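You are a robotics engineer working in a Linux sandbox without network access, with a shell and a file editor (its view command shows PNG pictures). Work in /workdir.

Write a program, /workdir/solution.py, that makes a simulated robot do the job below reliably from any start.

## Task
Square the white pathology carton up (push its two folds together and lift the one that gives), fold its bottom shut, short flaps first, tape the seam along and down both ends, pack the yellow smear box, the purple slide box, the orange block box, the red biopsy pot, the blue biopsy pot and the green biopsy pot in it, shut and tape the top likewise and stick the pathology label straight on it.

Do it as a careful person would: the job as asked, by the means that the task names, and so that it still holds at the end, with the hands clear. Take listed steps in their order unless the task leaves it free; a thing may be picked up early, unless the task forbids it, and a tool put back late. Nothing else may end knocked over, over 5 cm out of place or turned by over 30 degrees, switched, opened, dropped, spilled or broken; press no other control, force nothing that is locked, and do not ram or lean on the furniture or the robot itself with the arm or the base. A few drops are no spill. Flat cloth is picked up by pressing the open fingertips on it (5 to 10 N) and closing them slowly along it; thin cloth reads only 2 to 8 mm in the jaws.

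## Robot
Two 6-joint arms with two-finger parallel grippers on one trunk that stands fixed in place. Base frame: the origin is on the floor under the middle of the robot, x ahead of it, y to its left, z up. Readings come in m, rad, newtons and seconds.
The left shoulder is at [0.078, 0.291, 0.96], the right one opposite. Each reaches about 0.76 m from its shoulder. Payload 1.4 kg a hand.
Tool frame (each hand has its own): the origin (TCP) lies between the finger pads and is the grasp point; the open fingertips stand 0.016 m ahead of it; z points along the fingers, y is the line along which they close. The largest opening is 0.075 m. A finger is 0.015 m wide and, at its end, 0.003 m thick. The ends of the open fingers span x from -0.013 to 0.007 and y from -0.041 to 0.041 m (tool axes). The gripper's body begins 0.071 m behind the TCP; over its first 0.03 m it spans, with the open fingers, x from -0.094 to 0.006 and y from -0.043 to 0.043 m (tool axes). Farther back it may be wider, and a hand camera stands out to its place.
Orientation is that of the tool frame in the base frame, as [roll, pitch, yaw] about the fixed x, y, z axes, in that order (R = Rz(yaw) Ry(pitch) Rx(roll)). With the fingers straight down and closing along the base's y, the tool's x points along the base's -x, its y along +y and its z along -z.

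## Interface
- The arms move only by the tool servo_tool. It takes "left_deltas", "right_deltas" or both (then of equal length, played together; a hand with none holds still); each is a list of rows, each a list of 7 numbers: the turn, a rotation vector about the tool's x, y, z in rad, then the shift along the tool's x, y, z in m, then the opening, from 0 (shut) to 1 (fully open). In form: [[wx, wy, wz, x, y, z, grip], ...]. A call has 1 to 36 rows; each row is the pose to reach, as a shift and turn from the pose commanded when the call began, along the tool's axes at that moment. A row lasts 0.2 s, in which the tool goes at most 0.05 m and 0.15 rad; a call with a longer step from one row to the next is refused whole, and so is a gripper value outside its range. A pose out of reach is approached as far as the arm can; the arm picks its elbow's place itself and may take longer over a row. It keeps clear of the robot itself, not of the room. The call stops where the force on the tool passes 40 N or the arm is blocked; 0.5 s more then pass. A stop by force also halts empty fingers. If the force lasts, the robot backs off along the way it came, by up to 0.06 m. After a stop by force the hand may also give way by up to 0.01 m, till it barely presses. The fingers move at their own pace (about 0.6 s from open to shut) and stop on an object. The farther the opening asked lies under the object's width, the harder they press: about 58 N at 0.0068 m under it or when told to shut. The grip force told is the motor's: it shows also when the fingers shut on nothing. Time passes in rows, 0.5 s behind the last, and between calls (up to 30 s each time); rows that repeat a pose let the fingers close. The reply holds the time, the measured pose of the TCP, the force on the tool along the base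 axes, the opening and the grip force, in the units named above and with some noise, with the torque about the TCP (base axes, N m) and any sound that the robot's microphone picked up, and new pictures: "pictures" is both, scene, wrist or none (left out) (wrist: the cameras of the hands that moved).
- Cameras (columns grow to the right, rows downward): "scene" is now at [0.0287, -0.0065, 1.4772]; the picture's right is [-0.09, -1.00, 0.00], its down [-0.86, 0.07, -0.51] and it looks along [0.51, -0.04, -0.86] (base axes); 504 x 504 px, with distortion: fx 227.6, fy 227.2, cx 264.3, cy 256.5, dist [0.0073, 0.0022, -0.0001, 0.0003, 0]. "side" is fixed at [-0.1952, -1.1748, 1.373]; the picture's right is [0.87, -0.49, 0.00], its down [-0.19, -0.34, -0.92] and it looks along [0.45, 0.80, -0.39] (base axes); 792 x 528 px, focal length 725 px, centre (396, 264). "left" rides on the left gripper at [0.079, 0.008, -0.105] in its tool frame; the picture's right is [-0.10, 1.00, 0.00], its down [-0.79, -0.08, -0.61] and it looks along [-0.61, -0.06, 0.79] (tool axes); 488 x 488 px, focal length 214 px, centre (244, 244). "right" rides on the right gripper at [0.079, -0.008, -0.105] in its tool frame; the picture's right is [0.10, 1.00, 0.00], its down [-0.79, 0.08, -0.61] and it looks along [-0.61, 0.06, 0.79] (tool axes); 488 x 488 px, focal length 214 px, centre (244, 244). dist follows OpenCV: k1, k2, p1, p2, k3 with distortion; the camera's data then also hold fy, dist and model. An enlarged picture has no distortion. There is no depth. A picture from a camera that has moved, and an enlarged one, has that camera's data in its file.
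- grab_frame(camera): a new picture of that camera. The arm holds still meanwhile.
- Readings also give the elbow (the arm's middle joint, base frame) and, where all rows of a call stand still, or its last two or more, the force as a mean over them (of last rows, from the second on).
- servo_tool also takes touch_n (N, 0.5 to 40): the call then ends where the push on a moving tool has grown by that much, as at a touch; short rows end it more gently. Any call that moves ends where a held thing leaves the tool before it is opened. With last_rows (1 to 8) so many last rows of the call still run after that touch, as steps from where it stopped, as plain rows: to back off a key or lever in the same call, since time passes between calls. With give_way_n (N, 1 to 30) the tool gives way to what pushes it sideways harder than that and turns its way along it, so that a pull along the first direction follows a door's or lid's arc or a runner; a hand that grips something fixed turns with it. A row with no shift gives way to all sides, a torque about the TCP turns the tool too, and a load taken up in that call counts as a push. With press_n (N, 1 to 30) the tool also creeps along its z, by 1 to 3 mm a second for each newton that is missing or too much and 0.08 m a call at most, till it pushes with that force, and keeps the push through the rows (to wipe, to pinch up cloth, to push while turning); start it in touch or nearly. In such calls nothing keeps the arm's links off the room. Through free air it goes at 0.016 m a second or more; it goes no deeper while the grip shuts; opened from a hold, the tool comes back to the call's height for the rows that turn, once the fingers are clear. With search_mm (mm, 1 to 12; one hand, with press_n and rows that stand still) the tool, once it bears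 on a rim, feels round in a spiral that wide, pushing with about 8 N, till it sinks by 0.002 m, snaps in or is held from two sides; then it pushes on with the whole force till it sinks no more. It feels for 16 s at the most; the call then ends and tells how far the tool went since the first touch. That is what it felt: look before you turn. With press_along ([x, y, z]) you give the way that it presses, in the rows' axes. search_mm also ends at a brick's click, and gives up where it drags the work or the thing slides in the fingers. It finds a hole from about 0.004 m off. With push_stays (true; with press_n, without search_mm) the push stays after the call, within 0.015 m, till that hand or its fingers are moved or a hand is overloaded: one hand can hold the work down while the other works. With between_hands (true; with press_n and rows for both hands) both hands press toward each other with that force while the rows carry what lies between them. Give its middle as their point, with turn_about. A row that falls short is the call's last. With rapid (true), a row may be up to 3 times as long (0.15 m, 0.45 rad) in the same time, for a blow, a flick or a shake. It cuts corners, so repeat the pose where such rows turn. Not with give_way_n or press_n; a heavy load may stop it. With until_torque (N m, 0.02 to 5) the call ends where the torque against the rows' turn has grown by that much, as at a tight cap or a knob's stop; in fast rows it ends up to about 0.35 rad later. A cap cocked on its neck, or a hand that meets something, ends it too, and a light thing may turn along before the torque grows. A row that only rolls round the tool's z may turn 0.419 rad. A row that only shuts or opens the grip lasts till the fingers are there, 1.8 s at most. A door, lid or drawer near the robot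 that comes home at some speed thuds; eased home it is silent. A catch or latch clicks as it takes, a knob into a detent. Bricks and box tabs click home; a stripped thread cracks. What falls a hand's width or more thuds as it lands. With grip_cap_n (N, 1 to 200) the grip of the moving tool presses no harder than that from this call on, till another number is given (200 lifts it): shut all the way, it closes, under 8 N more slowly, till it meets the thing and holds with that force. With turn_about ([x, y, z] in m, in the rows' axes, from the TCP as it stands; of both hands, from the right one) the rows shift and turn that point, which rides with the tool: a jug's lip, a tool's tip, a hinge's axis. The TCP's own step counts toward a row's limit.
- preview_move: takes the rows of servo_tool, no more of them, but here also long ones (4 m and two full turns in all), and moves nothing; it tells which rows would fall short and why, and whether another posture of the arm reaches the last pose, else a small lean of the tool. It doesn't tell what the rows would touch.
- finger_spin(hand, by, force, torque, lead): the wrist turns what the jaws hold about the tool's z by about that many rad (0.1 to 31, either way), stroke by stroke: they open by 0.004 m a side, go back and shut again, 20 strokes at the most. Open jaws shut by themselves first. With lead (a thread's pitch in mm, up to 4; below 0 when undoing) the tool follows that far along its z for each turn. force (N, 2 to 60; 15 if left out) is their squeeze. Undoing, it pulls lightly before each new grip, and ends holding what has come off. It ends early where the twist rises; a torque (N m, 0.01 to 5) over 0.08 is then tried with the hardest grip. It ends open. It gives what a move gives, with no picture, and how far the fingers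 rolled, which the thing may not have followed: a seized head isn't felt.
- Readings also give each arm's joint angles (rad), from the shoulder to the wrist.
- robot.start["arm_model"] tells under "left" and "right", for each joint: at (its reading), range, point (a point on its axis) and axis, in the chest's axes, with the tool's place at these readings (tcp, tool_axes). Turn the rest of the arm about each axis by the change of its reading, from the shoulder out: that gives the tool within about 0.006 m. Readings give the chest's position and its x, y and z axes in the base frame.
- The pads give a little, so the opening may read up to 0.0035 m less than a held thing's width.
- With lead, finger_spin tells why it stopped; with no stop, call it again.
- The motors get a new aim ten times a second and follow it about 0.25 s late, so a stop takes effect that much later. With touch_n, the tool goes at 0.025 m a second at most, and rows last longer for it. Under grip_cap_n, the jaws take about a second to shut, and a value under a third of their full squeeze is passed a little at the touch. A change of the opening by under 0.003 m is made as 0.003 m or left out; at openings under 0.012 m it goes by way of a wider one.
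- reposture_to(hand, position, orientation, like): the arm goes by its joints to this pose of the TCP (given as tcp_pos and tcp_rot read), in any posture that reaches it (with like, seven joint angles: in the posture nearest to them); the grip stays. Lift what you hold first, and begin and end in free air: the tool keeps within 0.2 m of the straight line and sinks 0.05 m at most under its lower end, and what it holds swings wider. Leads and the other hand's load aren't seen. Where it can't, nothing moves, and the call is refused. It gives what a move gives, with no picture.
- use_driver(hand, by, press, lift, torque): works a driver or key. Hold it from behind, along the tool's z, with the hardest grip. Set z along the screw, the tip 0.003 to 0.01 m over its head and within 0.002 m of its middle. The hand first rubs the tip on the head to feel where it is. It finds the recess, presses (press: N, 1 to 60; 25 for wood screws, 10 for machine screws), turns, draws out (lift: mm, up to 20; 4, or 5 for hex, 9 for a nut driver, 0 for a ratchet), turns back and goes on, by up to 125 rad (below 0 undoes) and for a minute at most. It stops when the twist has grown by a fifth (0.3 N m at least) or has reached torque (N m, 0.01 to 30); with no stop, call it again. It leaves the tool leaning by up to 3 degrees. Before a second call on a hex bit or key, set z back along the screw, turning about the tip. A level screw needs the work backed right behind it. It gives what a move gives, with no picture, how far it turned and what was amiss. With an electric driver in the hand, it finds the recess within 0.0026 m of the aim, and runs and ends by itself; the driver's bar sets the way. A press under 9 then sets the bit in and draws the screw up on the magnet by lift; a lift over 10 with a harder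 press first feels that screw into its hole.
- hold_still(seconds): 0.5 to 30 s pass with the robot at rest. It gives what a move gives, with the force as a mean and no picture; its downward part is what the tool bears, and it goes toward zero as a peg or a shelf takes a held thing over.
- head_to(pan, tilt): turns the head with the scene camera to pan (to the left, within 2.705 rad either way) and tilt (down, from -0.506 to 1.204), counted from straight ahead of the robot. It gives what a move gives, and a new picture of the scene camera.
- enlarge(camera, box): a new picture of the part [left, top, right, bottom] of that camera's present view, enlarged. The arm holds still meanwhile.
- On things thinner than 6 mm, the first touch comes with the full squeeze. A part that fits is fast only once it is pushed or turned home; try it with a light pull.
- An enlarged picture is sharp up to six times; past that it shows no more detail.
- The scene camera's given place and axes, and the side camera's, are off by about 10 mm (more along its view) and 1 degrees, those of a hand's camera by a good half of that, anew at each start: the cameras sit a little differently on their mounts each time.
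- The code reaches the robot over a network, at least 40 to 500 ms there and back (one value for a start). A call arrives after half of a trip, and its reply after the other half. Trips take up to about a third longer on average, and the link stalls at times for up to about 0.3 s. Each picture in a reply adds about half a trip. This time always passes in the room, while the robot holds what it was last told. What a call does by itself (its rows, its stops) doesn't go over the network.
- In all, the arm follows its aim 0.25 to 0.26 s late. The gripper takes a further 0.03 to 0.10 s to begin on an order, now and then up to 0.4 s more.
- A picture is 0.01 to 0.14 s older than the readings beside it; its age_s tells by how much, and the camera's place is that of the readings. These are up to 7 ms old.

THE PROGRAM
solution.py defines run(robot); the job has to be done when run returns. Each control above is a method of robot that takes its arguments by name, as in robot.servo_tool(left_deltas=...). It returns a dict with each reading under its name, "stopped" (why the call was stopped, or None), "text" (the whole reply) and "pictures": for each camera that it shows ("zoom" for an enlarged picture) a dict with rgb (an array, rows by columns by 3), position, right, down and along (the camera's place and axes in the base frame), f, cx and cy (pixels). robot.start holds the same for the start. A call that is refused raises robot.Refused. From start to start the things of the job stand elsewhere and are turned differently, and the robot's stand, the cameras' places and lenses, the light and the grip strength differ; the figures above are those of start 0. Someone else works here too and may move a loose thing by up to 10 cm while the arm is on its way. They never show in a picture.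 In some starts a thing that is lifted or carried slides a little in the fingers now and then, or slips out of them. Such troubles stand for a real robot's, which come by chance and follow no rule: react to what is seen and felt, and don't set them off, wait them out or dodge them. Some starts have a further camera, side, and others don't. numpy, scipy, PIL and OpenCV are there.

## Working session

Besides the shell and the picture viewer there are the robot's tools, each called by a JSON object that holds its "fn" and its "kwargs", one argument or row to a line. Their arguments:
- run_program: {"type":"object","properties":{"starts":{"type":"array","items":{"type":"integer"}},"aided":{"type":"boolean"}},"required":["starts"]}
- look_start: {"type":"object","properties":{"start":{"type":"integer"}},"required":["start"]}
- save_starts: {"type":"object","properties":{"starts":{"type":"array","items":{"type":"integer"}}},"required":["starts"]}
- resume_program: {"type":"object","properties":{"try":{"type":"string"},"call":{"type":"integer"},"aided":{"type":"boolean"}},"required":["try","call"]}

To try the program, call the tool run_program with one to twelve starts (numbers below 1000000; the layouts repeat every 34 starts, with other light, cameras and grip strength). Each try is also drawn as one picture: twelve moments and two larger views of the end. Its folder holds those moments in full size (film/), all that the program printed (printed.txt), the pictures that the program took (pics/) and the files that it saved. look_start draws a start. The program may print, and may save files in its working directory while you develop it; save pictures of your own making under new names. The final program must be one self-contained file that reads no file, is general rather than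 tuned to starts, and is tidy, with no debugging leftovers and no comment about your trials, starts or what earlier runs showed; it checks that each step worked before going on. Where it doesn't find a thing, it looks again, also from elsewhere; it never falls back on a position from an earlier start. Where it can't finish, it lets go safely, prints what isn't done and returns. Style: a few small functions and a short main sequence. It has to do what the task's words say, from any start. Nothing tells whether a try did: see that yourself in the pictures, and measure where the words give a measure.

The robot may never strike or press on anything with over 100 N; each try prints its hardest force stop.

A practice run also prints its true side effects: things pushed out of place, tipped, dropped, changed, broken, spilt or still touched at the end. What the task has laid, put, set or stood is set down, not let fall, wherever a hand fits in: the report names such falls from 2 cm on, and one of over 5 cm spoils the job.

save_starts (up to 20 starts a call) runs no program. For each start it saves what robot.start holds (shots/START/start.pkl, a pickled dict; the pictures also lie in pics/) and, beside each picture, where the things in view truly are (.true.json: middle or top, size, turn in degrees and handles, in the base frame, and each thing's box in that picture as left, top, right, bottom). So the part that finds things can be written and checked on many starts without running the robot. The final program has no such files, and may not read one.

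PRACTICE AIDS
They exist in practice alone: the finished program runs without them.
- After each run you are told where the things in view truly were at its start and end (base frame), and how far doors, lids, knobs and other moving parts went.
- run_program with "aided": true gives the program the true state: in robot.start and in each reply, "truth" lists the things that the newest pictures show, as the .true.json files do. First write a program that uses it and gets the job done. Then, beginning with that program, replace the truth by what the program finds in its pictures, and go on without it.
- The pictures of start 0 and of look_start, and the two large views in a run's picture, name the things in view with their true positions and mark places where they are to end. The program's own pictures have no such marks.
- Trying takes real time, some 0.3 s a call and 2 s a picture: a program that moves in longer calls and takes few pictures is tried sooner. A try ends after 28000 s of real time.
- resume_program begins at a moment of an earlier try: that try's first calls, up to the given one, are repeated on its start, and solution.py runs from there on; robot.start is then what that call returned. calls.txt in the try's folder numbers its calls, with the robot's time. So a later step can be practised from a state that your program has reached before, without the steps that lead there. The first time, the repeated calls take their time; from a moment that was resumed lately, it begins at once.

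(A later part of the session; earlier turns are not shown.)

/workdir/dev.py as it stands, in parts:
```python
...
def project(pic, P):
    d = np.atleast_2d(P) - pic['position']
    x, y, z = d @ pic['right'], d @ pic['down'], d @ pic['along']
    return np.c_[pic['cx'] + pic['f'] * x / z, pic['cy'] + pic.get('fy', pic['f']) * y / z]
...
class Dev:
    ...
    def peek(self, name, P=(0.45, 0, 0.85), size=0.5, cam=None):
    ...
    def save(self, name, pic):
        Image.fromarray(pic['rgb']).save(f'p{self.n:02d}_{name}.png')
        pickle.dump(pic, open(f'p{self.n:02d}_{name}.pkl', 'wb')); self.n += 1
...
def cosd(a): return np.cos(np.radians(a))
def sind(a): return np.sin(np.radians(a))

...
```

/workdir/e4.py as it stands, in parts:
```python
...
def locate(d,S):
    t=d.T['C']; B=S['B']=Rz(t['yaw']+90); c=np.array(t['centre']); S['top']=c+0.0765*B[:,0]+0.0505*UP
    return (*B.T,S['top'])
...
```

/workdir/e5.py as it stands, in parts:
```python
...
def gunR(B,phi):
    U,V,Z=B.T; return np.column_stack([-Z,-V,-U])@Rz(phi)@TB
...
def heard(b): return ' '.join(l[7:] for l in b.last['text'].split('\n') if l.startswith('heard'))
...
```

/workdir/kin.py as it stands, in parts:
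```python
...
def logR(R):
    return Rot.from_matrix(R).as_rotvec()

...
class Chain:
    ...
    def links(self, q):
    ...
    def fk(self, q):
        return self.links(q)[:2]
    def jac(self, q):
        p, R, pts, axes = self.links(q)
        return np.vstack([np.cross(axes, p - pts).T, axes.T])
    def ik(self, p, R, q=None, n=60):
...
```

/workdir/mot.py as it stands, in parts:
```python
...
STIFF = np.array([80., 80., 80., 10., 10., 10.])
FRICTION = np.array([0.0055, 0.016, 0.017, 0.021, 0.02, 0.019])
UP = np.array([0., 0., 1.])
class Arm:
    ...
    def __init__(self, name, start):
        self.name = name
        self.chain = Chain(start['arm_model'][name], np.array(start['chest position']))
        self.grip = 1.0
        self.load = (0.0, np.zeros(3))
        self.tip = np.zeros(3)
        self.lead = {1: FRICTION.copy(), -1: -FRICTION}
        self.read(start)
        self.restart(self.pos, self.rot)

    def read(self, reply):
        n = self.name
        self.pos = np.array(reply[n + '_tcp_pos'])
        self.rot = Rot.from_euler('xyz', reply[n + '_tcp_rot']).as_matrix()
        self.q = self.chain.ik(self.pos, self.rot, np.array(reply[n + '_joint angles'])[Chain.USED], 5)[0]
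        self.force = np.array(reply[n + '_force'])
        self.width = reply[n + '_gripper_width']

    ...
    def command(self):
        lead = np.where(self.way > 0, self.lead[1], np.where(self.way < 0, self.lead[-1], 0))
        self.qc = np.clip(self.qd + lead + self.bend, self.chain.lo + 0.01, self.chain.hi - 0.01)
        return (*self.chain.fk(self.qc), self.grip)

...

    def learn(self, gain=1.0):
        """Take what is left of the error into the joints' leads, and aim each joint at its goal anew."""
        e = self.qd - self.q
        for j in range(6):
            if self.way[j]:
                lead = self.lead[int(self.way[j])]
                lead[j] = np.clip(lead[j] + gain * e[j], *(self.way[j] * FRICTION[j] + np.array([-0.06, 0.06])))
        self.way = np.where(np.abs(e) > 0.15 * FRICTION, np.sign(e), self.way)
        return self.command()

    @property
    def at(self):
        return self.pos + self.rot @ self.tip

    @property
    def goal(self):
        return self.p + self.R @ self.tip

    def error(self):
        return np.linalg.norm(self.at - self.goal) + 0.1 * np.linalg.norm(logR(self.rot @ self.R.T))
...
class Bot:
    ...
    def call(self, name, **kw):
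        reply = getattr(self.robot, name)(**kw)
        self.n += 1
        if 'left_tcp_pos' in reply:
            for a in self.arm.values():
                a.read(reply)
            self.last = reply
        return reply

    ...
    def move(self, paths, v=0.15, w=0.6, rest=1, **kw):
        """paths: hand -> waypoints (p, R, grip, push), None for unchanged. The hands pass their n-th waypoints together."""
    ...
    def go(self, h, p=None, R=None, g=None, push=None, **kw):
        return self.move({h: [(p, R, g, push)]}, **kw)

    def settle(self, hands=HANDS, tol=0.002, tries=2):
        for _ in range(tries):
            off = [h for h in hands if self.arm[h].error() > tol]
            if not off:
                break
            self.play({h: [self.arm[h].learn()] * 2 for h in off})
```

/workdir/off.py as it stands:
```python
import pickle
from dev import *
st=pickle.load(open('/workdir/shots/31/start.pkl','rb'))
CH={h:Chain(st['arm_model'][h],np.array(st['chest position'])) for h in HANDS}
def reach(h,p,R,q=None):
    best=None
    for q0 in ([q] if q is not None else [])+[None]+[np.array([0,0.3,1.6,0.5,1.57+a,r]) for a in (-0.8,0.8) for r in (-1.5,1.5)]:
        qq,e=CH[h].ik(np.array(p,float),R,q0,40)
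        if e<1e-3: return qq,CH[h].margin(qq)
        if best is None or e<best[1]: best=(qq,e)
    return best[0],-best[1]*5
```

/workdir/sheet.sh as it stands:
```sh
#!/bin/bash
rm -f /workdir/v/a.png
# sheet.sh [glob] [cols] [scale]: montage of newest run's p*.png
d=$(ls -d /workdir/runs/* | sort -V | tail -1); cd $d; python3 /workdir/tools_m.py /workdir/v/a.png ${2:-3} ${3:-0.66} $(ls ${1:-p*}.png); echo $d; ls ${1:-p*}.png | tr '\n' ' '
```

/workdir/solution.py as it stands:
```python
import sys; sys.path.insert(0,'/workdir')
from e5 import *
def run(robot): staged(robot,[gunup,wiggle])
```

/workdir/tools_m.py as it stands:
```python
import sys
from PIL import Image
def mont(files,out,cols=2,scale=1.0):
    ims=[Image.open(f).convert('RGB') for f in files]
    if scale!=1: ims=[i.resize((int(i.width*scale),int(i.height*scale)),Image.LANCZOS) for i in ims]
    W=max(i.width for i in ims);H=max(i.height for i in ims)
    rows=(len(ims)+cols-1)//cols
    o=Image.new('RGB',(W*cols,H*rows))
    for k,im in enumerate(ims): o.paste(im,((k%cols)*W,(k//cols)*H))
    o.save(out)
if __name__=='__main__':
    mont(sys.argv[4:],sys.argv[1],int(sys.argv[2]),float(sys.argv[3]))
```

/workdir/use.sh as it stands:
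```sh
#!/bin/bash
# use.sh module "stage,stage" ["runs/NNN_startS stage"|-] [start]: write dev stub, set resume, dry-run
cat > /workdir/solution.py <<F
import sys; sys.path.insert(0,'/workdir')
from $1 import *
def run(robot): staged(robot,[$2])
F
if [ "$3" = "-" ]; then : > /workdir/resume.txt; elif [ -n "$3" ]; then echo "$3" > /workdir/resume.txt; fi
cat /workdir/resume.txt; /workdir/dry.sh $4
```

{"fn": "resume_program", "kwargs": {
  "try": "runs/055_start31",
  "call": 179,
  "aided": true
}}

```text
start 31: the program ran to its end; ended at 337 s after 14 calls; force stops 0; side effects: lab carton back bottom is still touched; lab carton front bottom is still touched; lab gun is still touched; picture: runs/056_start31/film.png
truly, at the start (base frame, m): white pathology carton middle [0.418, -0.034, 0.742], turned -77.0 degrees; yellow smear box middle [0.347, 0.215, 0.755], turned 24.0 degrees; white pathology carton inside top [0.375, -0.044, 0.818], turned -77.0 degrees; purple slide box middle [0.283, 0.373, 0.759], turned 25.0 degrees; orange block box middle [0.315, 0.294, 0.761], turned 18.0 degrees; red biopsy pot middle [0.371, 0.408, 0.765], turned 22.0 degrees; blue biopsy pot middle [0.403, 0.33, 0.765], turned 22.0 degrees; green biopsy pot middle [0.435, 0.251, 0.765], turned 22.0 degrees; pathology label middle [0.34, -0.571, 0.815], turned -72.0 degrees; specimen tray middle [0.352, 0.309, 0.746], turned 22.0 degrees; white pathology carton left bottom flap middle [0.328, -0.019, 0.748], turned to 0.0 degrees (shut 90.0, open 0.0); white pathology carton front bottom flap middle [0.332, -0.054, 0.742], turned to 0.0 degrees (shut 90.0, open 0.0); white pathology carton left wall middle [0.41, 0.0, 0.748], turned to 2.0 degrees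 (shut 90.0, open 0.0); white pathology carton back bottom flap middle [0.366, -0.2, 0.751], turned to 0.0 degrees (shut 90.0, open 0.0); white pathology carton back wall middle [0.453, -0.18, 0.751], turned to 178.0 degrees (shut 90.0, open 0.0); white pathology carton left top flap middle [0.493, 0.02, 0.748], turned to 0.0 degrees (shut 90.0, open 0.0)
truly, at the end (base frame, m): white pathology carton middle [0.372, -0.035, 0.866], turned -66.0 degrees; yellow smear box middle [0.347, 0.215, 0.755], turned 24.0 degrees; white pathology carton inside top [0.442, -0.004, 0.911], turned -66.0 degrees; purple slide box middle [0.283, 0.373, 0.759], turned 25.0 degrees; orange block box middle [0.315, 0.294, 0.761], turned 18.0 degrees; red biopsy pot middle [0.371, 0.408, 0.765], turned 22.0 degrees; blue biopsy pot middle [0.403, 0.33, 0.765], turned 22.0 degrees; green biopsy pot middle [0.435, 0.251, 0.765], turned 22.0 degrees; pathology label middle [0.34, -0.571, 0.815], turned -72.0 degrees; white pathology carton left bottom flap middle [0.412, 0.06, 0.908], turned to 97.5 degrees (shut 90.0, open 0.0); white pathology carton left wall middle [0.398, 0.095, 0.866], turned to 87.6 degrees (shut 90.0, open 0.0); white pathology carton front bottom flap middle [0.407, -0.02, 0.918], turned to 88.7 degrees (shut 90.0, open 0.0); red tape gun middle [0.543, -0.178, 1.096], turned -48.0 degrees; white pathology carton back bottom flap middle [0.48, 0.006, 0.917], turned to 90.5 degrees (shut 90.0, open 0.0); white pathology carton back wall middle [0.515, 0.021, 0.866], turned to 92.4 degrees (shut 90.0, open 0.0); white pathology carton right bottom flap middle [0.474, -0.074, 0.91], turned to 95.2 degrees (shut 90.0, open 0.0)
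truly, parts that move: white pathology carton left bottom flap turns from 90 (shut) to 0 (open) degrees: 0 at the start, 0 to 97.5 on the way, 97.5 at the end; white pathology carton front bottom flap turns from 90 (shut) to 0 (open) degrees: 0 at the start, 0 to 88.7 on the way, 88.7 at the end; white pathology carton left wall turns from 90 (shut) to 0 (open) degrees: 2 at the start, 2 to 87.6 on the way, 87.6 at the end; white pathology carton back bottom flap turns from 90 (shut) to 0 (open) degrees: 0 at the start, 0 to 90.5 on the way, 90.5 at the end; white pathology carton back wall turns from 90 (shut) to 0 (open) degrees: 178 at the start, 92.4 to 178 on the way, 92.4 at the end; white pathology carton left top flap turns from 90 (shut) to 0 (open) degrees: 0 at the start, 0 to 0 on the way, 0 at the end; white pathology carton right bottom flap turns from 90 (shut) to 0 (open) degrees: 95.2 at the start, 95.2 to 95.2 on the way, 95.2 at the end
leads {1: array([0.   , 0.063, 0.016, 0.008, 0.015, 0.023]), -1: array([-0.004,  0.036, -0.042, -0.081, -0.017, -0.013])}
0.05 [6 66 4 -17 26 13]
0.08 [4 86 16 -21 21 16]
0.02 [12 37 -22 -76 -11 -18]
-0.05 [-7 30 4 -68 -29 -20]
-0.08 [-5 21 -15 -88 -26 -18]
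0 [-13 80 23 -47 11 8]
bend [0 -24 -23 -95 0 -4]
0.05 [14 4 16 126 14 33]
0.08 [10 5 28 119 14 30]
0.02 [17 -14 -30 68 -24 6]
-0.05 [19 -1 -23 65 -15 10]
-0.08 [15 -8 -46 47 -22 16]
0 [9 -15 11 115 2 38]
bend [0 -23 -25 -99 0 -35]
== done wiggle call 193 t 337.3
```

```bash
cd /workdir; python3 - <<'E'
from e5 import *
for ck in ('runs/053_start31/ck_hold','runs/054_start31/ck_gunturn','runs/055_start31/ck_gunup','runs/056_start31/ck_wiggle'):
    b,d,S=pickle.load(open(ck+'.pkl','rb')); a=b.arm['right']
    print(ck,'q',a.q,'qc-q-bend',ii((a.qc-a.q-a.bend)*1000),'way',a.way); print('  leads',ii(a.lead[1]*1000),ii(a.lead[-1]*1000))
print(a.chain.lo,a.chain.hi); print(b.last['text'])
E
cat runs/056_start31/calls.txt | sed -n 165,195p | tr '\n' ';'
```

```text
runs/053_start31/ck_hold q [-0.497 -0.11   1.788  1.218  1.481 -0.309] qc-q-bend [26 40 9 -27 -4 13] way [-1.  1. -1.  1. -1. -1.]
  leads [2 13 9 29 20 15] [-6 -25 -16 2 -20 -16]
runs/054_start31/ck_gunturn q [-0.541  0.24   2.065  0.774  1.586  1.51 ] qc-q-bend [11 26 8 -55 5 30] way [-1. -1.  1. -1.  1.  1.]
  leads [14 76 -5 29 21 17] [6 -25 -38 -54 -20 -16]
runs/055_start31/ck_gunup q [ 0.192 -0.022  2.328 -0.741  1.344 -0.002] qc-q-bend [-2 36 13 -71 -14 -11] way [-1. -1.  1. -1. -1. -1.]
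  leads [0 63 16 8 15 23] [-4 36 -42 -81 -17 -13]
runs/056_start31/ck_wiggle q [ 0.4   -0.079  2.243 -0.704  1.559 -0.736] qc-q-bend [9 48 27 34 17 25] way [ 1.  1.  1. -1.  1. -1.]
  leads [0 63 16 8 15 23] [-4 36 -42 -81 -17 -13]
[-2.583 -1.536  0.035 -1.536  0.035 -2.059] [3.019 2.059 3.054 1.536 3.107 2.059]
time: 337.3
left_tcp_pos: [0.4027, 0.0587, 0.927]
left_tcp_rot: [-3.107, 0.639, 2.038]
left_force: [-2.0, 0.6, 22.5]
left_ft_torque: [0.04, -0.26, -0.06]
left_gripper_width: 0.0523
left_grip_force: 0.0
left_joint angles: [0.518, 0.253, 0.0, 1.82, 0.532, 1.204, -0.496]
left_elbow: [0.1351, 0.2571, 1.2161]
right_tcp_pos: [0.5116, -0.139, 1.1301]
right_tcp_rot: [-1.407, 0.827, -1.038]
right_force: [-0.1, 1.0, -0.7]
right_ft_torque: [0.15, 0.13, 0.13]
right_gripper_width: 0.0218
right_grip_force: 51.1
right_joint angles: [0.401, -0.079, 0.0, 2.243, -0.703, 1.56, -0.735]
right_elbow: [0.059, -0.2999, 1.2231]
right joints allow a turn about the tool's z of: [2.618, -1.222]
chest position: [-0.0002, 0.0, 0.96]
chest axes: [[1.0, 0.0, 0.0003], [0.0, 1.0, 0.0001], [-0.0003, -0.0001, 1.0]]
head pan, tilt: [-0.222, 1.1]
165 296.4 s enlarge;166 297.9 s servo_tool;167 299.1 s servo_tool;168 300.3 s servo_tool;169 301.8 s servo_tool;170 303.1 s servo_tool;171 304.3 s servo_tool;172 306.5 s servo_tool;173 309.0 s servo_tool;174 311.9 s servo_tool;175 314.3 s servo_tool;176 316.7 s servo_tool;177 317.9 s servo_tool;178 319.0 s servo_tool;179 319.3 s enlarge;180 320.8 s servo_tool;181 322.0 s servo_tool;182 323.1 s servo_tool;183 324.3 s servo_tool;184 325.6 s servo_tool;185 326.9 s servo_tool;186 328.1 s servo_tool;187 330.2 s servo_tool;188 331.4 s servo_tool;189 332.6 s servo_tool;190 333.8 s servo_tool;191 335.0 s servo_tool;192 336.1 s servo_tool;193 337.3 s servo_tool;
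```

```bash
cd /workdir; python3 - <<'E'
s=open('mot.py').read()
s=s.replace("""        self.n += 1
""","""        self.n += 1
        odd = [l for l in reply.get('text', '').split('\\n') if l and not l.startswith(('time', 'left_', 'right_', 'chest', 'head', 'left joints', 'right joints', 'heard'))]
        if odd and name != 'enlarge' and name != 'grab_frame': print('   NOTE', self.n, odd)
""")
open('mot.py','w').write(s)
E
cat >> e5.py <<'E'
def probe(b,d,S):
    a=b.arm['right']
    for rows in ([[0,0,0,0,0,0,1]],[[0,0,0,0,0,0.9,1]],[[0,0,0,0.2,0,0.1,1]]):
        r=b.robot.preview_move(right_deltas=rows); print({k:v for k,v in r.items() if k!='pictures'})
    print(a.cp)
    r=b.call('hold_still',seconds=1)
    for h,a in b.arm.items():
        tau=a.chain.jac(a.q).T@np.r_[a.force,r[h+'_ft_torque']]
        print(h,ii(-tau/STIFF*1000),ii((a.qc-a.q)*1000))
E
./use.sh e5 "over,probe,longs,probe" "runs/050_start31 over"
```

```text
runs/050_start31 over
== done probe call 89 t 190.1
== done longs call 113 t 190.1
== done probe call 114 t 190.1
```

{"fn": "resume_program", "kwargs": {
  "try": "runs/050_start31",
  "call": 88,
  "aided": true
}}

```text
start 31: the program ran to its end; ended at 258 s after 56 calls; force stops 0; side effects: none; picture: runs/057_start31/film.png
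truly, at the start (base frame, m): white pathology carton middle [0.418, -0.034, 0.742], turned -77.0 degrees; yellow smear box middle [0.347, 0.215, 0.755], turned 24.0 degrees; white pathology carton inside top [0.375, -0.044, 0.818], turned -77.0 degrees; purple slide box middle [0.283, 0.373, 0.759], turned 25.0 degrees; orange block box middle [0.315, 0.294, 0.761], turned 18.0 degrees; red biopsy pot middle [0.371, 0.408, 0.765], turned 22.0 degrees; blue biopsy pot middle [0.403, 0.33, 0.765], turned 22.0 degrees; green biopsy pot middle [0.435, 0.251, 0.765], turned 22.0 degrees; pathology label middle [0.34, -0.571, 0.815], turned -72.0 degrees; specimen tray middle [0.352, 0.309, 0.746], turned 22.0 degrees; white pathology carton left bottom flap middle [0.328, -0.019, 0.748], turned to 0.0 degrees (shut 90.0, open 0.0); white pathology carton front bottom flap middle [0.332, -0.054, 0.742], turned to 0.0 degrees (shut 90.0, open 0.0); white pathology carton left wall middle [0.41, 0.0, 0.748], turned to 2.0 degrees (shut 90.0, open 0.0); white pathology carton back bottom flap middle [0.366, -0.2, 0.751], turned to 0.0 degrees (shut 90.0, open 0.0); white pathology carton back wall middle [0.453, -0.18, 0.751], turned to 178.0 degrees (shut 90.0, open 0.0); white pathology carton left top flap middle [0.493, 0.02, 0.748], turned to 0.0 degrees (shut 90.0, open 0.0)
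truly, at the end (base frame, m): white pathology carton middle [0.356, -0.035, 0.866], turned -66.0 degrees; yellow smear box middle [0.347, 0.215, 0.755], turned 24.0 degrees; white pathology carton inside top [0.426, -0.003, 0.911], turned -66.0 degrees; purple slide box middle [0.283, 0.373, 0.759], turned 25.0 degrees; orange block box middle [0.315, 0.294, 0.761], turned 18.0 degrees; red biopsy pot middle [0.371, 0.408, 0.765], turned 22.0 degrees; blue biopsy pot middle [0.403, 0.33, 0.765], turned 22.0 degrees; green biopsy pot middle [0.435, 0.251, 0.765], turned 22.0 degrees; pathology label middle [0.34, -0.571, 0.815], turned -72.0 degrees; white pathology carton back bottom flap middle [0.471, 0.01, 0.941], turned to 51.7 degrees (shut 90.0, open 0.0); white pathology carton front bottom flap middle [0.374, -0.027, 0.95], turned to 30.8 degrees (shut 90.0, open 0.0); white pathology carton left bottom flap middle [0.395, 0.061, 0.908], turned to 97.5 degrees (shut 90.0, open 0.0); white pathology carton back wall middle [0.498, 0.022, 0.866], turned to 92.6 degrees (shut 90.0, open 0.0); white pathology carton right bottom flap middle [0.459, -0.073, 0.91], turned to 95.2 degrees (shut 90.0, open 0.0); white pathology carton left wall middle [0.381, 0.096, 0.866], turned to 87.4 degrees (shut 90.0, open 0.0); white pathology carton right wall middle [0.473, -0.108, 0.866], turned to 87.4 degrees (shut 90.0, open 0.0)
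truly, parts that move: white pathology carton left bottom flap turns from 90 (shut) to 0 (open) degrees: 0 at the start, 0 to 105.6 on the way, 97.5 at the end; white pathology carton front bottom flap turns from 90 (shut) to 0 (open) degrees: 0 at the start, -1.4 to 59.5 on the way, 30.8 at the end; white pathology carton left wall turns from 90 (shut) to 0 (open) degrees: 2 at the start, 2 to 87.8 on the way, 87.4 at the end; white pathology carton back bottom flap turns from 90 (shut) to 0 (open) degrees: 0 at the start, -1.1 to 90.4 on the way, 51.7 at the end; white pathology carton back wall turns from 90 (shut) to 0 (open) degrees: 178 at the start, 92.2 to 178 on the way, 92.6 at the end; white pathology carton left top flap turns from 90 (shut) to 0 (open) degrees: 0 at the start, 0 to 0 on the way, 0 at the end; white pathology carton right bottom flap turns from 90 (shut) to 0 (open) degrees: 106.1 at the start, 95.2 to 106.1 on the way, 95.2 at the end; white pathology carton right wall turns from 90 (shut) to 0 (open) degrees: 87.3 at the start, 87.3 to 87.4 on the way, 87.4 at the end
'tilt': 0, 'foot_top_z': [0.744, 0.774]}, {'name': 'orange block box', 'centre': [0.315, 0.294, 0.761], 'size': [0.062, 0.046, 0.034], 'yaw': 18.0, 'tilt': 0, 'foot_top_z': [0.744, 0.778]}, {'name': 'red biopsy pot', 'centre': [0.371, 0.408, 0.765], 'size': [0.042, 0.042, 0.042], 'yaw': 22.0, 'tilt': 0, 'foot_top_z': [0.744, 0.786]}, {'name': 'blue biopsy pot', 'centre': [0.403, 0.33, 0.765], 'size': [0.042, 0.042, 0.042], 'yaw': 22.0, 'tilt': 0, 'foot_top_z': [0.744, 0.786]}, {'name': 'green biopsy pot', 'centre': [0.435, 0.251, 0.765], 'size': [0.042, 0.042, 0.042], 'yaw': 22.0, 'tilt': 0, 'foot_top_z': [0.744, 0.786]}, {'name': 'pathology label', 'centre': [0.34, -0.571, 0.815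], 'size': [0.076, 0.114, 0.0], 'yaw': -72.0, 'tilt': 0, 'foot_top_z': [0.814, 0.816]}, {'name': 'white pathology carton back bottom flap', 'centre': [0.471, 0.01, 0.941], 'handles': [[0.464, -0.032, 0.959]], 'moves': 'turns', 'axis': [0.41, -0.91, 0.0], 'pivot': [0.498, 0.022, 0.917], 'now': 51.7, 'shut_open': [90.0, 0.0]}, {'name': 'white pathology carton front bottom flap', 'centre': [0.374, -0.027, 0.95], 'handles': [[0.373, 0.012, 0.975]], 'moves': 'turns', 'axis': [-0.41, 0.91, 0.0], 'pivot': [0.356, -0.035, 0.917], 'now': 30.8, 'shut_open': [90.0, 0.0]}, {'name': 'white pathology carton left bottom flap', 'centre': [0.395, 0.061, 0.908], 'handles': [[0.428, 0.042, 0.904]], 'moves': 'turns', 'axis': [0.93, 0.37, 0.0], 'pivot': [0.381, 0.096, 0.913], 'now': 97.5, 'shut_open': [90.0, 0.0]}, {'name': 'white pathology carton back wall', 'centre': [0.498, 0.022, 0.866], 'moves': 'turns', 'axis': [0.0, 0.0, 1.0], 'pivot': [0.542, -0.079, 0.866], 'now': 92.6, 'shut_open': [90.0, 0.0]}, {'name': 'white pathology carton right bottom flap', 'centre': [0.459, -0.073, 0.91], 'handles': [[0.426, -0.054, 0.907]], 'moves': 'turns', 'axis': [-0.93, -0.37, 0.0], 'pivot': [0.473, -0.108, 0.913], 'now': 95.2, 'shut_open': [90.0, 0.0]}, {'name': 'white pathology carton left wall', 'centre': [0.381, 0.096, 0.866], 'moves': 'turns', 'axis': [0.0, 0.0, 1.0], 'pivot': [0.452, 0.122, 0.866], 'now': 87.4, 'shut_open': [90.0, 0.0]}, {'name': 'white pathology carton right wall', 'centre': [0.473, -0.108, 0.866], 'moves': 'turns', 'axis': [0.0, 0.0, 1.0], 'pivot': [0.403, -0.134, 0.866], 'now': 87.4, 'shut_open': [90.0, 0.0]}]}
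[ 0.297 -0.066  1.023]
   NOTE 138 ['stops so far: 1']
left [1 11 36 190 -11 12] [3 16 -13 57 -63 11]
right [-1 11 30 182 5 -3] [2 -23 83 -47 25 7]
== done probe call 138 t 258.1
```

```bash
cd /workdir; sed -e "s/'truth': \[.*//" runs/057_start31/printed.txt | cut -c1-420
```

```text
{'stopped': None, 'text': 'every row is in reach', 'every row is in reach': '', 
{'stopped': None, 'text': 'right hand would fall short: row 1 (row 1: the arm would meet the other arm; short by 0.714 m and 0.0 rad; no clear posture reaches the last pose from here)', 'right hand would fall short': 'row 1 (row 1: the arm would meet the other arm; short by 0.714 m and 0.0 rad; no clear posture reaches the last pose from here)', 
{'stopped': None, 'text': 'every row is in reach', 'every row is in reach': '', 
[ 0.435 -0.066  1.034]
left [-3 -9 -21 -103 4 -26] [-2 4 -17 23 -11 -12]
right [-19 -16 -32 -187 18 -36] [-1 20 -18 24 -14 -9]
== done probe call 89 t 193.1
f90 | l [422 19 927] e[6 -4 2] r[0 -1 0] F[-2 1 -3] | r [324 -33 897] e[1 0 -1] r[0 0 -1] F[-1 -1 6] 
    f90 bbf=90 bw=93 fbf=3 ftf=0 lbf=98 lw=87 rbf=95 [0.334, -0.034, 0.866] -69.0 90
    frest bbf=52 bw=93 fbf=1 ftf=0 lbf=98 lw=87 rbf=95 [0.335, -0.034, 0.866] -69.0 90
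n30 | l [487 35 898] e[2 1 0] r[0 -1 1] F[-5 -1 0] | r [357 -37 974] e[-2 -2 3] r[0 0 1] F[6 3 -3] 
    n30 bbf=52 btf=0 bw=93 fbf=21 lbf=98 lw=87 rbf=95 [0.333, -0.038, 0.871] -68.0 92
   NOTE 125 ['stops so far: 1', 'stopped in row 2 (left hand): the arm was blocked (hand on something outside); the commanded pose is now the measured one']
   NOTE 126 ['right hand out of reach, approached as far as the arm can: row 6 (row 6: the arm would meet the other arm; short by 0.008 m and 0.052 rad)', 'stops so far: 1']
   NOTE 127 ['left hand out of reach, approached as far as the arm can: row 1 (row 1: the arm would meet the other arm; short by 0.014 m and 0.052 rad)', 'right hand out of reach, approached as far as the arm can: row 1 (row 1: the arm would meet the other arm; short by 0.006 m and 0.017 rad)', 'stops so far: 1']
   NOTE 128 ['left hand out of reach, approached as far as the arm can: row 1 (row 1: the arm would meet the other arm; short by 0.016 m and 0.052 rad)', 'stops so far: 1']
   NOTE 129 ['right hand out of reach, approached as far as the arm can: row 1 (row 1: the arm would meet the other arm; short by 0.006 m and 0.017 rad)', 'stops so far: 1']
   NOTE 130 ['stops so far: 1']
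   NOTE 131 ['stops so far: 1']
   NOTE 132 ['stops so far: 1']
   NOTE 133 ['stops so far: 1']
   NOTE 134 ['stops so far: 1']
n90 | l [495 38 902] e[10 4 3] r[1 -3 0] F[-9 -3 -2] | r [372 -30 933] e[-20 -7 9] r[-2 3 2] F[14 6 -18] 
    n90 bbf=52 btf=8 bw=93 fbf=60 lbf=98 lw=87 rbf=95 [0.349, -0.039, 0.866] -65.0 90
   NOTE 136 ['stops so far: 1']
    nrest bbf=52 bw=93 fbf=31 lbf=98 lw=87 rbf=95 rw=87 [0.356, -0.035, 0.866] -66.0 90
== done longs call 137 t 254.7
{'stopped': None, 'text': 'every row is in reach', 'every row is in reach': '', 
{'stopped': None, 'text': 'right hand would fall short: row 1 (row 1: the arm is stretched; short by 0.328 m and 0.0 rad; no clear posture reaches the last pose from here)', 'right hand would fall short': 'row 1 (row 1: the arm is stretched; short by 0.328 m and 0.0 rad; no clear posture reaches the last pose from here)', 
{'stopped': None, 'text': "right hand would fall short: row 1 (row 1: the arm would meet the robot's body; short by 0.022 m and 0.0 rad; no clear posture reaches the last pose from here; it does with the tool turned by [0.192, 0.471, 0.157] rad about the base axes)", 'right hand would fall short': "row 1 (row 1: the arm would meet the robot's body; short by 0.022 m and 0.0 rad; no clear posture reaches the last pose 
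[ 0.297 -0.066  1.023]
   NOTE 138 ['stops so far: 1']
left [1 11 36 190 -11 12] [3 16 -13 57 -63 11]
right [-1 11 30 182 5 -3] [2 -23 83 -47 25 7]
== done probe call 138 t 258.1
```

```bash
cd /workdir
python3 - <<'E'
s=open('mot.py').read()
s=s.replace("""        self.lead = {1: FRICTION.copy(), -1: -FRICTION}
""","")
s=s.replace("""        lead = np.where(self.way > 0, self.lead[1], np.where(self.way < 0, self.lead[-1], 0))
        self.qc = np.clip(self.qd + lead + self.bend,""","""        self.qc = np.clip(self.qd + self.way * FRICTION + self.bend,""")
s=s.replace("np.array([0.0055, 0.016, 0.017, 0.021, 0.02, 0.019])","np.array([0.005, 0.015, 0.016, 0.02, 0.019, 0.017])")
a=s.index("    def learn("); z=s.index("    @property\n    def at(")
s=s[:a]+'''    def learn(self, n=None):
        """Put what is left of the error down to the command; in touch with a face of normal n, take its place as felt."""
        if n is not None:
            self.p = self.p + n * ((self.at - self.goal) @ n)
            self.qd = self.chain.ik(self.p, self.R, self.qd)[0]
        e = self.qd - self.q
        self.cp, self.cR = self.chain.fk(self.qc - e)
        self.way = np.where(np.abs(e) > 0.15 * FRICTION, np.sign(e), self.way)
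        return self.command()

'''+s[z:]
s=s.replace("'right joints', 'heard'))","'right joints', 'heard', 'stops so far'))")
open('mot.py','w').write(s)
E
cat >> e5.py <<'E'
def slide(b,d,S,h,pts,R,n,N,tol=0.006,v=0.04,quiet=False):
    """along a face, at the depth felt"""
    a=b.arm[h]; B=S['B']
    for p in pts:
        for k in range(2):
            b.move({h:[(p+n*((a.goal-p)@n),R,None,N*n)]},v=v,rest=0)
            off=a.goal-a.at
            if not quiet: print('  ',N,ii((a.at-S['top'])@B*1000),'off',ii(off@B*1000),'r',ii(np.degrees(logR(a.rot@a.R.T))@B),heard(b))
            a.learn(n)
            if np.linalg.norm(off-n*(off@n))<tol: break
def walltest(b,d,S):
    U,V,Z,top=locate(d,S); h='right'; a=b.arm[h]; E=top-0.112*V+0.003*Z; r=0.0125
    b.go('left',push=-20*Z); b.settle([h],tries=3); d.st('free',[h])
    for phi,NN in ((0,(3,6,9)),(-25,(3,6)),(-50,(3,6))):
        R=gunR(S['B'],phi)
        b.move({h:[(E-(r+0.02)*V-0.055*Z,R,0,0*Z)]},v=0.08); b.settle([h]); d.st(f'phi {phi}',[h])
        b.move({h:[(E-(r+0.003)*V-0.055*Z,)]},v=0.03)
        z=0.055; got=False
        for N in NN:
            for dz in (0,0.014):
                z-=dz; slide(b,d,S,h,[E-z*Z],R,V,N); got|='rip' in heard(b)
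            if got: break
        rep(d,'wall',E,0.3)
        if got: break
        b.move({h:[(a.goal,R,0,0*Z),(a.goal-0.02*V,)]})
    d.peek('wall',E,0.25,'scene')
E
./use.sh e5 "gunup,walltest" "runs/055_start31 gunup"
```

```text
runs/055_start31 gunup
== done walltest call 207 t 319.3
```

{"fn": "resume_program", "kwargs": {
  "try": "runs/055_start31",
  "call": 179,
  "aided": true
}}

```text
start 31: the program ran to its end; ended at 352 s after 27 calls; force stops 0; side effects: lab carton back bottom is still touched; lab carton front bottom is still touched; lab gun is still touched; picture: runs/058_start31/film.png
truly, at the start (base frame, m): white pathology carton middle [0.418, -0.034, 0.742], turned -77.0 degrees; yellow smear box middle [0.347, 0.215, 0.755], turned 24.0 degrees; white pathology carton inside top [0.375, -0.044, 0.818], turned -77.0 degrees; purple slide box middle [0.283, 0.373, 0.759], turned 25.0 degrees; orange block box middle [0.315, 0.294, 0.761], turned 18.0 degrees; red biopsy pot middle [0.371, 0.408, 0.765], turned 22.0 degrees; blue biopsy pot middle [0.403, 0.33, 0.765], turned 22.0 degrees; green biopsy pot middle [0.435, 0.251, 0.765], turned 22.0 degrees; pathology label middle [0.34, -0.571, 0.815], turned -72.0 degrees; specimen tray middle [0.352, 0.309, 0.746], turned 22.0 degrees; white pathology carton left bottom flap middle [0.328, -0.019, 0.748], turned to 0.0 degrees (shut 90.0, open 0.0); white pathology carton front bottom flap middle [0.332, -0.054, 0.742], turned to 0.0 degrees (shut 90.0, open 0.0); white pathology carton left wall middle [0.41, 0.0, 0.748], turned to 2.0 degrees (shut 90.0, open 0.0); white pathology carton back bottom flap middle [0.366, -0.2, 0.751], turned to 0.0 degrees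 (shut 90.0, open 0.0); white pathology carton back wall middle [0.453, -0.18, 0.751], turned to 178.0 degrees (shut 90.0, open 0.0); white pathology carton left top flap middle [0.493, 0.02, 0.748], turned to 0.0 degrees (shut 90.0, open 0.0)
truly, at the end (base frame, m): white pathology carton middle [0.375, -0.034, 0.866], turned -66.0 degrees; yellow smear box middle [0.347, 0.215, 0.755], turned 24.0 degrees; white pathology carton inside top [0.445, -0.002, 0.911], turned -66.0 degrees; purple slide box middle [0.283, 0.373, 0.759], turned 25.0 degrees; orange block box middle [0.315, 0.294, 0.761], turned 18.0 degrees; red biopsy pot middle [0.371, 0.408, 0.765], turned 22.0 degrees; blue biopsy pot middle [0.403, 0.33, 0.765], turned 22.0 degrees; green biopsy pot middle [0.435, 0.251, 0.765], turned 22.0 degrees; pathology label middle [0.34, -0.571, 0.815], turned -72.0 degrees; white pathology carton left bottom flap middle [0.415, 0.062, 0.908], turned to 97.5 degrees (shut 90.0, open 0.0); white pathology carton left wall middle [0.401, 0.097, 0.866], turned to 87.6 degrees (shut 90.0, open 0.0); white pathology carton front bottom flap middle [0.41, -0.018, 0.917], turned to 90.5 degrees (shut 90.0, open 0.0); red tape gun middle [0.54, -0.217, 0.989], turned 101.0 degrees; white pathology carton back bottom flap middle [0.483, 0.008, 0.917], turned to 90.5 degrees (shut 90.0, open 0.0); white pathology carton back wall middle [0.518, 0.024, 0.866], turned to 92.4 degrees (shut 90.0, open 0.0); white pathology carton right bottom flap middle [0.478, -0.072, 0.91], turned to 95.2 degrees (shut 90.0, open 0.0)
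truly, parts that move: white pathology carton left bottom flap turns from 90 (shut) to 0 (open) degrees: 0 at the start, 0 to 97.5 on the way, 97.5 at the end; white pathology carton front bottom flap turns from 90 (shut) to 0 (open) degrees: 0 at the start, 0 to 90.5 on the way, 90.5 at the end; white pathology carton left wall turns from 90 (shut) to 0 (open) degrees: 2 at the start, 2 to 87.6 on the way, 87.6 at the end; white pathology carton back bottom flap turns from 90 (shut) to 0 (open) degrees: 0 at the start, 0 to 90.5 on the way, 90.5 at the end; white pathology carton back wall turns from 90 (shut) to 0 (open) degrees: 178 at the start, 92.4 to 178 on the way, 92.4 at the end; white pathology carton left top flap turns from 90 (shut) to 0 (open) degrees: 0 at the start, 0 to 0 on the way, 0 at the end; white pathology carton right bottom flap turns from 90 (shut) to 0 (open) degrees: 95.2 at the start, 95.2 to 95.2 on the way, 95.2 at the end
free | r [498 -141 866] e[-3 0 0] r[0 0 0] F[2 0 4] 
phi 0 | r [500 -136 865] e[0 0 0] r[0 0 0] F[-1 -1 5] 
   3 [0 -130 -56] off [0 3 4] r [0 0 0] 
   3 [-1 -130 -45] off [1 0 7] r [1 1 0] 
   3 [-2 -130 -38] off [2 0 0] r [0 0 0] 
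   6 [-3 -127 -38] off [3 -3 0] r [0 0 0] 
   6 [-2 -127 -29] off [2 -1 5] r [0 1 0] 
   9 [-2 -122 -27] off [2 -5 3] r [1 1 0] 
   9 [-1 -118 -11] off [1 -4 1] r [0 0 -1] 
    wall bbf=90 bw=92 fbf=90 lbf=98 lw=88 rbf=95 [0.374, -0.034, 0.867] -66.0 90
phi -25 | r [502 -137 866] e[2 -1 2] r[0 0 0] F[0 1 4] 
   3 [2 -129 -57] off [-2 2 5] r [1 1 -1] 
   3 [-1 -130 -41] off [1 0 3] r [0 0 0] 
   6 [-3 -128 -39] off [3 -2 1] r [0 1 0] rip
   6 [-2 -127 -26] off [2 -1 2] r [0 1 0] rip
    wall bbf=90 bw=92 fbf=90 lbf=98 lw=88 rbf=95 [0.375, -0.034, 0.866] -66.0 90
== done walltest call 206 t 351.0
```

```bash
cd /workdir; ./sheet.sh "p*" 3 0.66
```

```text
/workdir/runs/058_start31
p00_wall.png p01_wall.png p02_wall.png 
```

View /workdir/v/a.png

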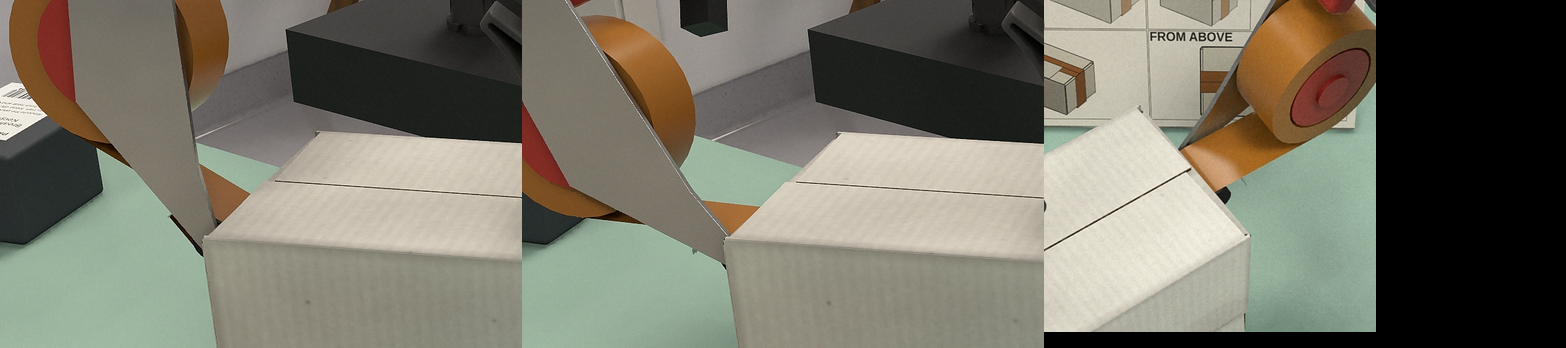

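```bash
cd /workdir
cat > body.py <<'E'
from off import *
def capsules(h,q,grip=1.0):
    """list of (name,a,b,r)"""
    p,R,pts,axes=CH[h].links(q); T=lambda *v:p+R@np.array(v)
    w=0.0375*grip; sy=0.008 if h=='left' else -0.008
    c=[('upper',pts[1],pts[2],0.04),('fore',pts[2],pts[3],0.045),('wrist',pts[3],pts[4],0.04),('hand',pts[4],T(-0.044,0,-0.10),0.036),
       ('body',T(-0.075,-0.025,-0.085),T(-0.075,0.025,-0.085),0.022),('body',T(-0.015,-0.025,-0.085),T(-0.015,0.025,-0.085),0.022),
       ('cam',T(0.085,sy,-0.108),T(0.085,sy,-0.108),0.022),('stalk',T(0.085,sy,-0.108),T(-0.01,sy,-0.14),0.009)]
    for s in (-1,1):
        c+=[('finger',T(-0.003,s*(w+0.002),0.01),T(-0.006,s*(w+0.012),-0.06),0.011),('finger',T(-0.006,s*(w+0.002),0.008),T(-0.045,s*(w+0.012),-0.035),0.011),('finger',T(-0.045,s*(w+0.012),-0.035),T(-0.082,s*(w+0.012),-0.058),0.013)]
    return c
def balls(caps):
    P=[];r=[];n=[]
    for name,a,b,rad in caps:
        k=max(1,int(np.ceil(np.linalg.norm(b-a)/(0.8*rad))))+1
        P+=list(np.linspace(a,b,k)); r+=[rad]*k; n+=[name]*k
    return np.array(P),np.array(r),n
def gap(c1,c2):
    P,r,n=balls(c1); Q,s,m=balls(c2)
    D=np.linalg.norm(P[:,None]-Q[None],axis=2)-r[:,None]-s[None]; i,j=np.unravel_index(D.argmin(),D.shape)
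    return D[i,j],n[i]+'-'+m[j]
def guncaps(p,G):
    """p: gun origin"""
    T=lambda *v:p+G@np.array(v)
    c=[('handle',T(-0.05,0,0),T(0.07,0,0),0.016),('roller',T(0.2345,-0.034,-0.02),T(0.2345,-0.034,0.02),0.013),('plate',T(0.06,0,-0.028),T(0.23,-0.03,-0.028),0.006)]
    for a in range(0,360,45): c.append(('roll',T(0.126+0.04*cosd(a),0.025+0.04*sind(a),-0.016),T(0.126+0.04*cosd(a),0.025+0.04*sind(a),0.016),0.015))
    return c
if __name__=='__main__':
    import cv2
    print(CH['right'].links(np.array([0,0.3,1.6,0.5,1.57,0]))[2])
    b,d,S=pickle.load(open('runs/055_start31/ck_gunup.pkl','rb')); pic=pickle.load(open('runs/055_start31/p00_ready.pkl','rb'))
    out=[]
    for pic,qs in ((pic,{h:b.arm[h].q for h in HANDS}),(st['pictures']['side'],{h:np.array(st[h+'_joint angles'])[Chain.USED] for h in HANDS})):
        im=pic['rgb'].copy()
        for h in HANDS:
            P,r,n=balls(capsules(h,qs[h],0.7))
            for uv,rr,z in zip(project(pic,P),r,(P-pic['position'])@pic['along']): cv2.circle(im,tuple(int(x) for x in uv),int(rr*pic['f']/z),(255,255,0),1)
        out.append(im)
    out[1]=cv2.resize(out[1][:330,200:695],(792,528))
    Image.fromarray(np.hstack(out)).save('v/a.png')
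E
python3 body.py
```

```text
[[ 0.06  -0.3    0.919]
 [ 0.08  -0.3    0.96 ]
 [ 0.158 -0.3    1.212]
 [ 0.409 -0.3    1.19 ]
 [ 0.488 -0.3    1.162]
 [ 0.483 -0.3    1.109]]
```

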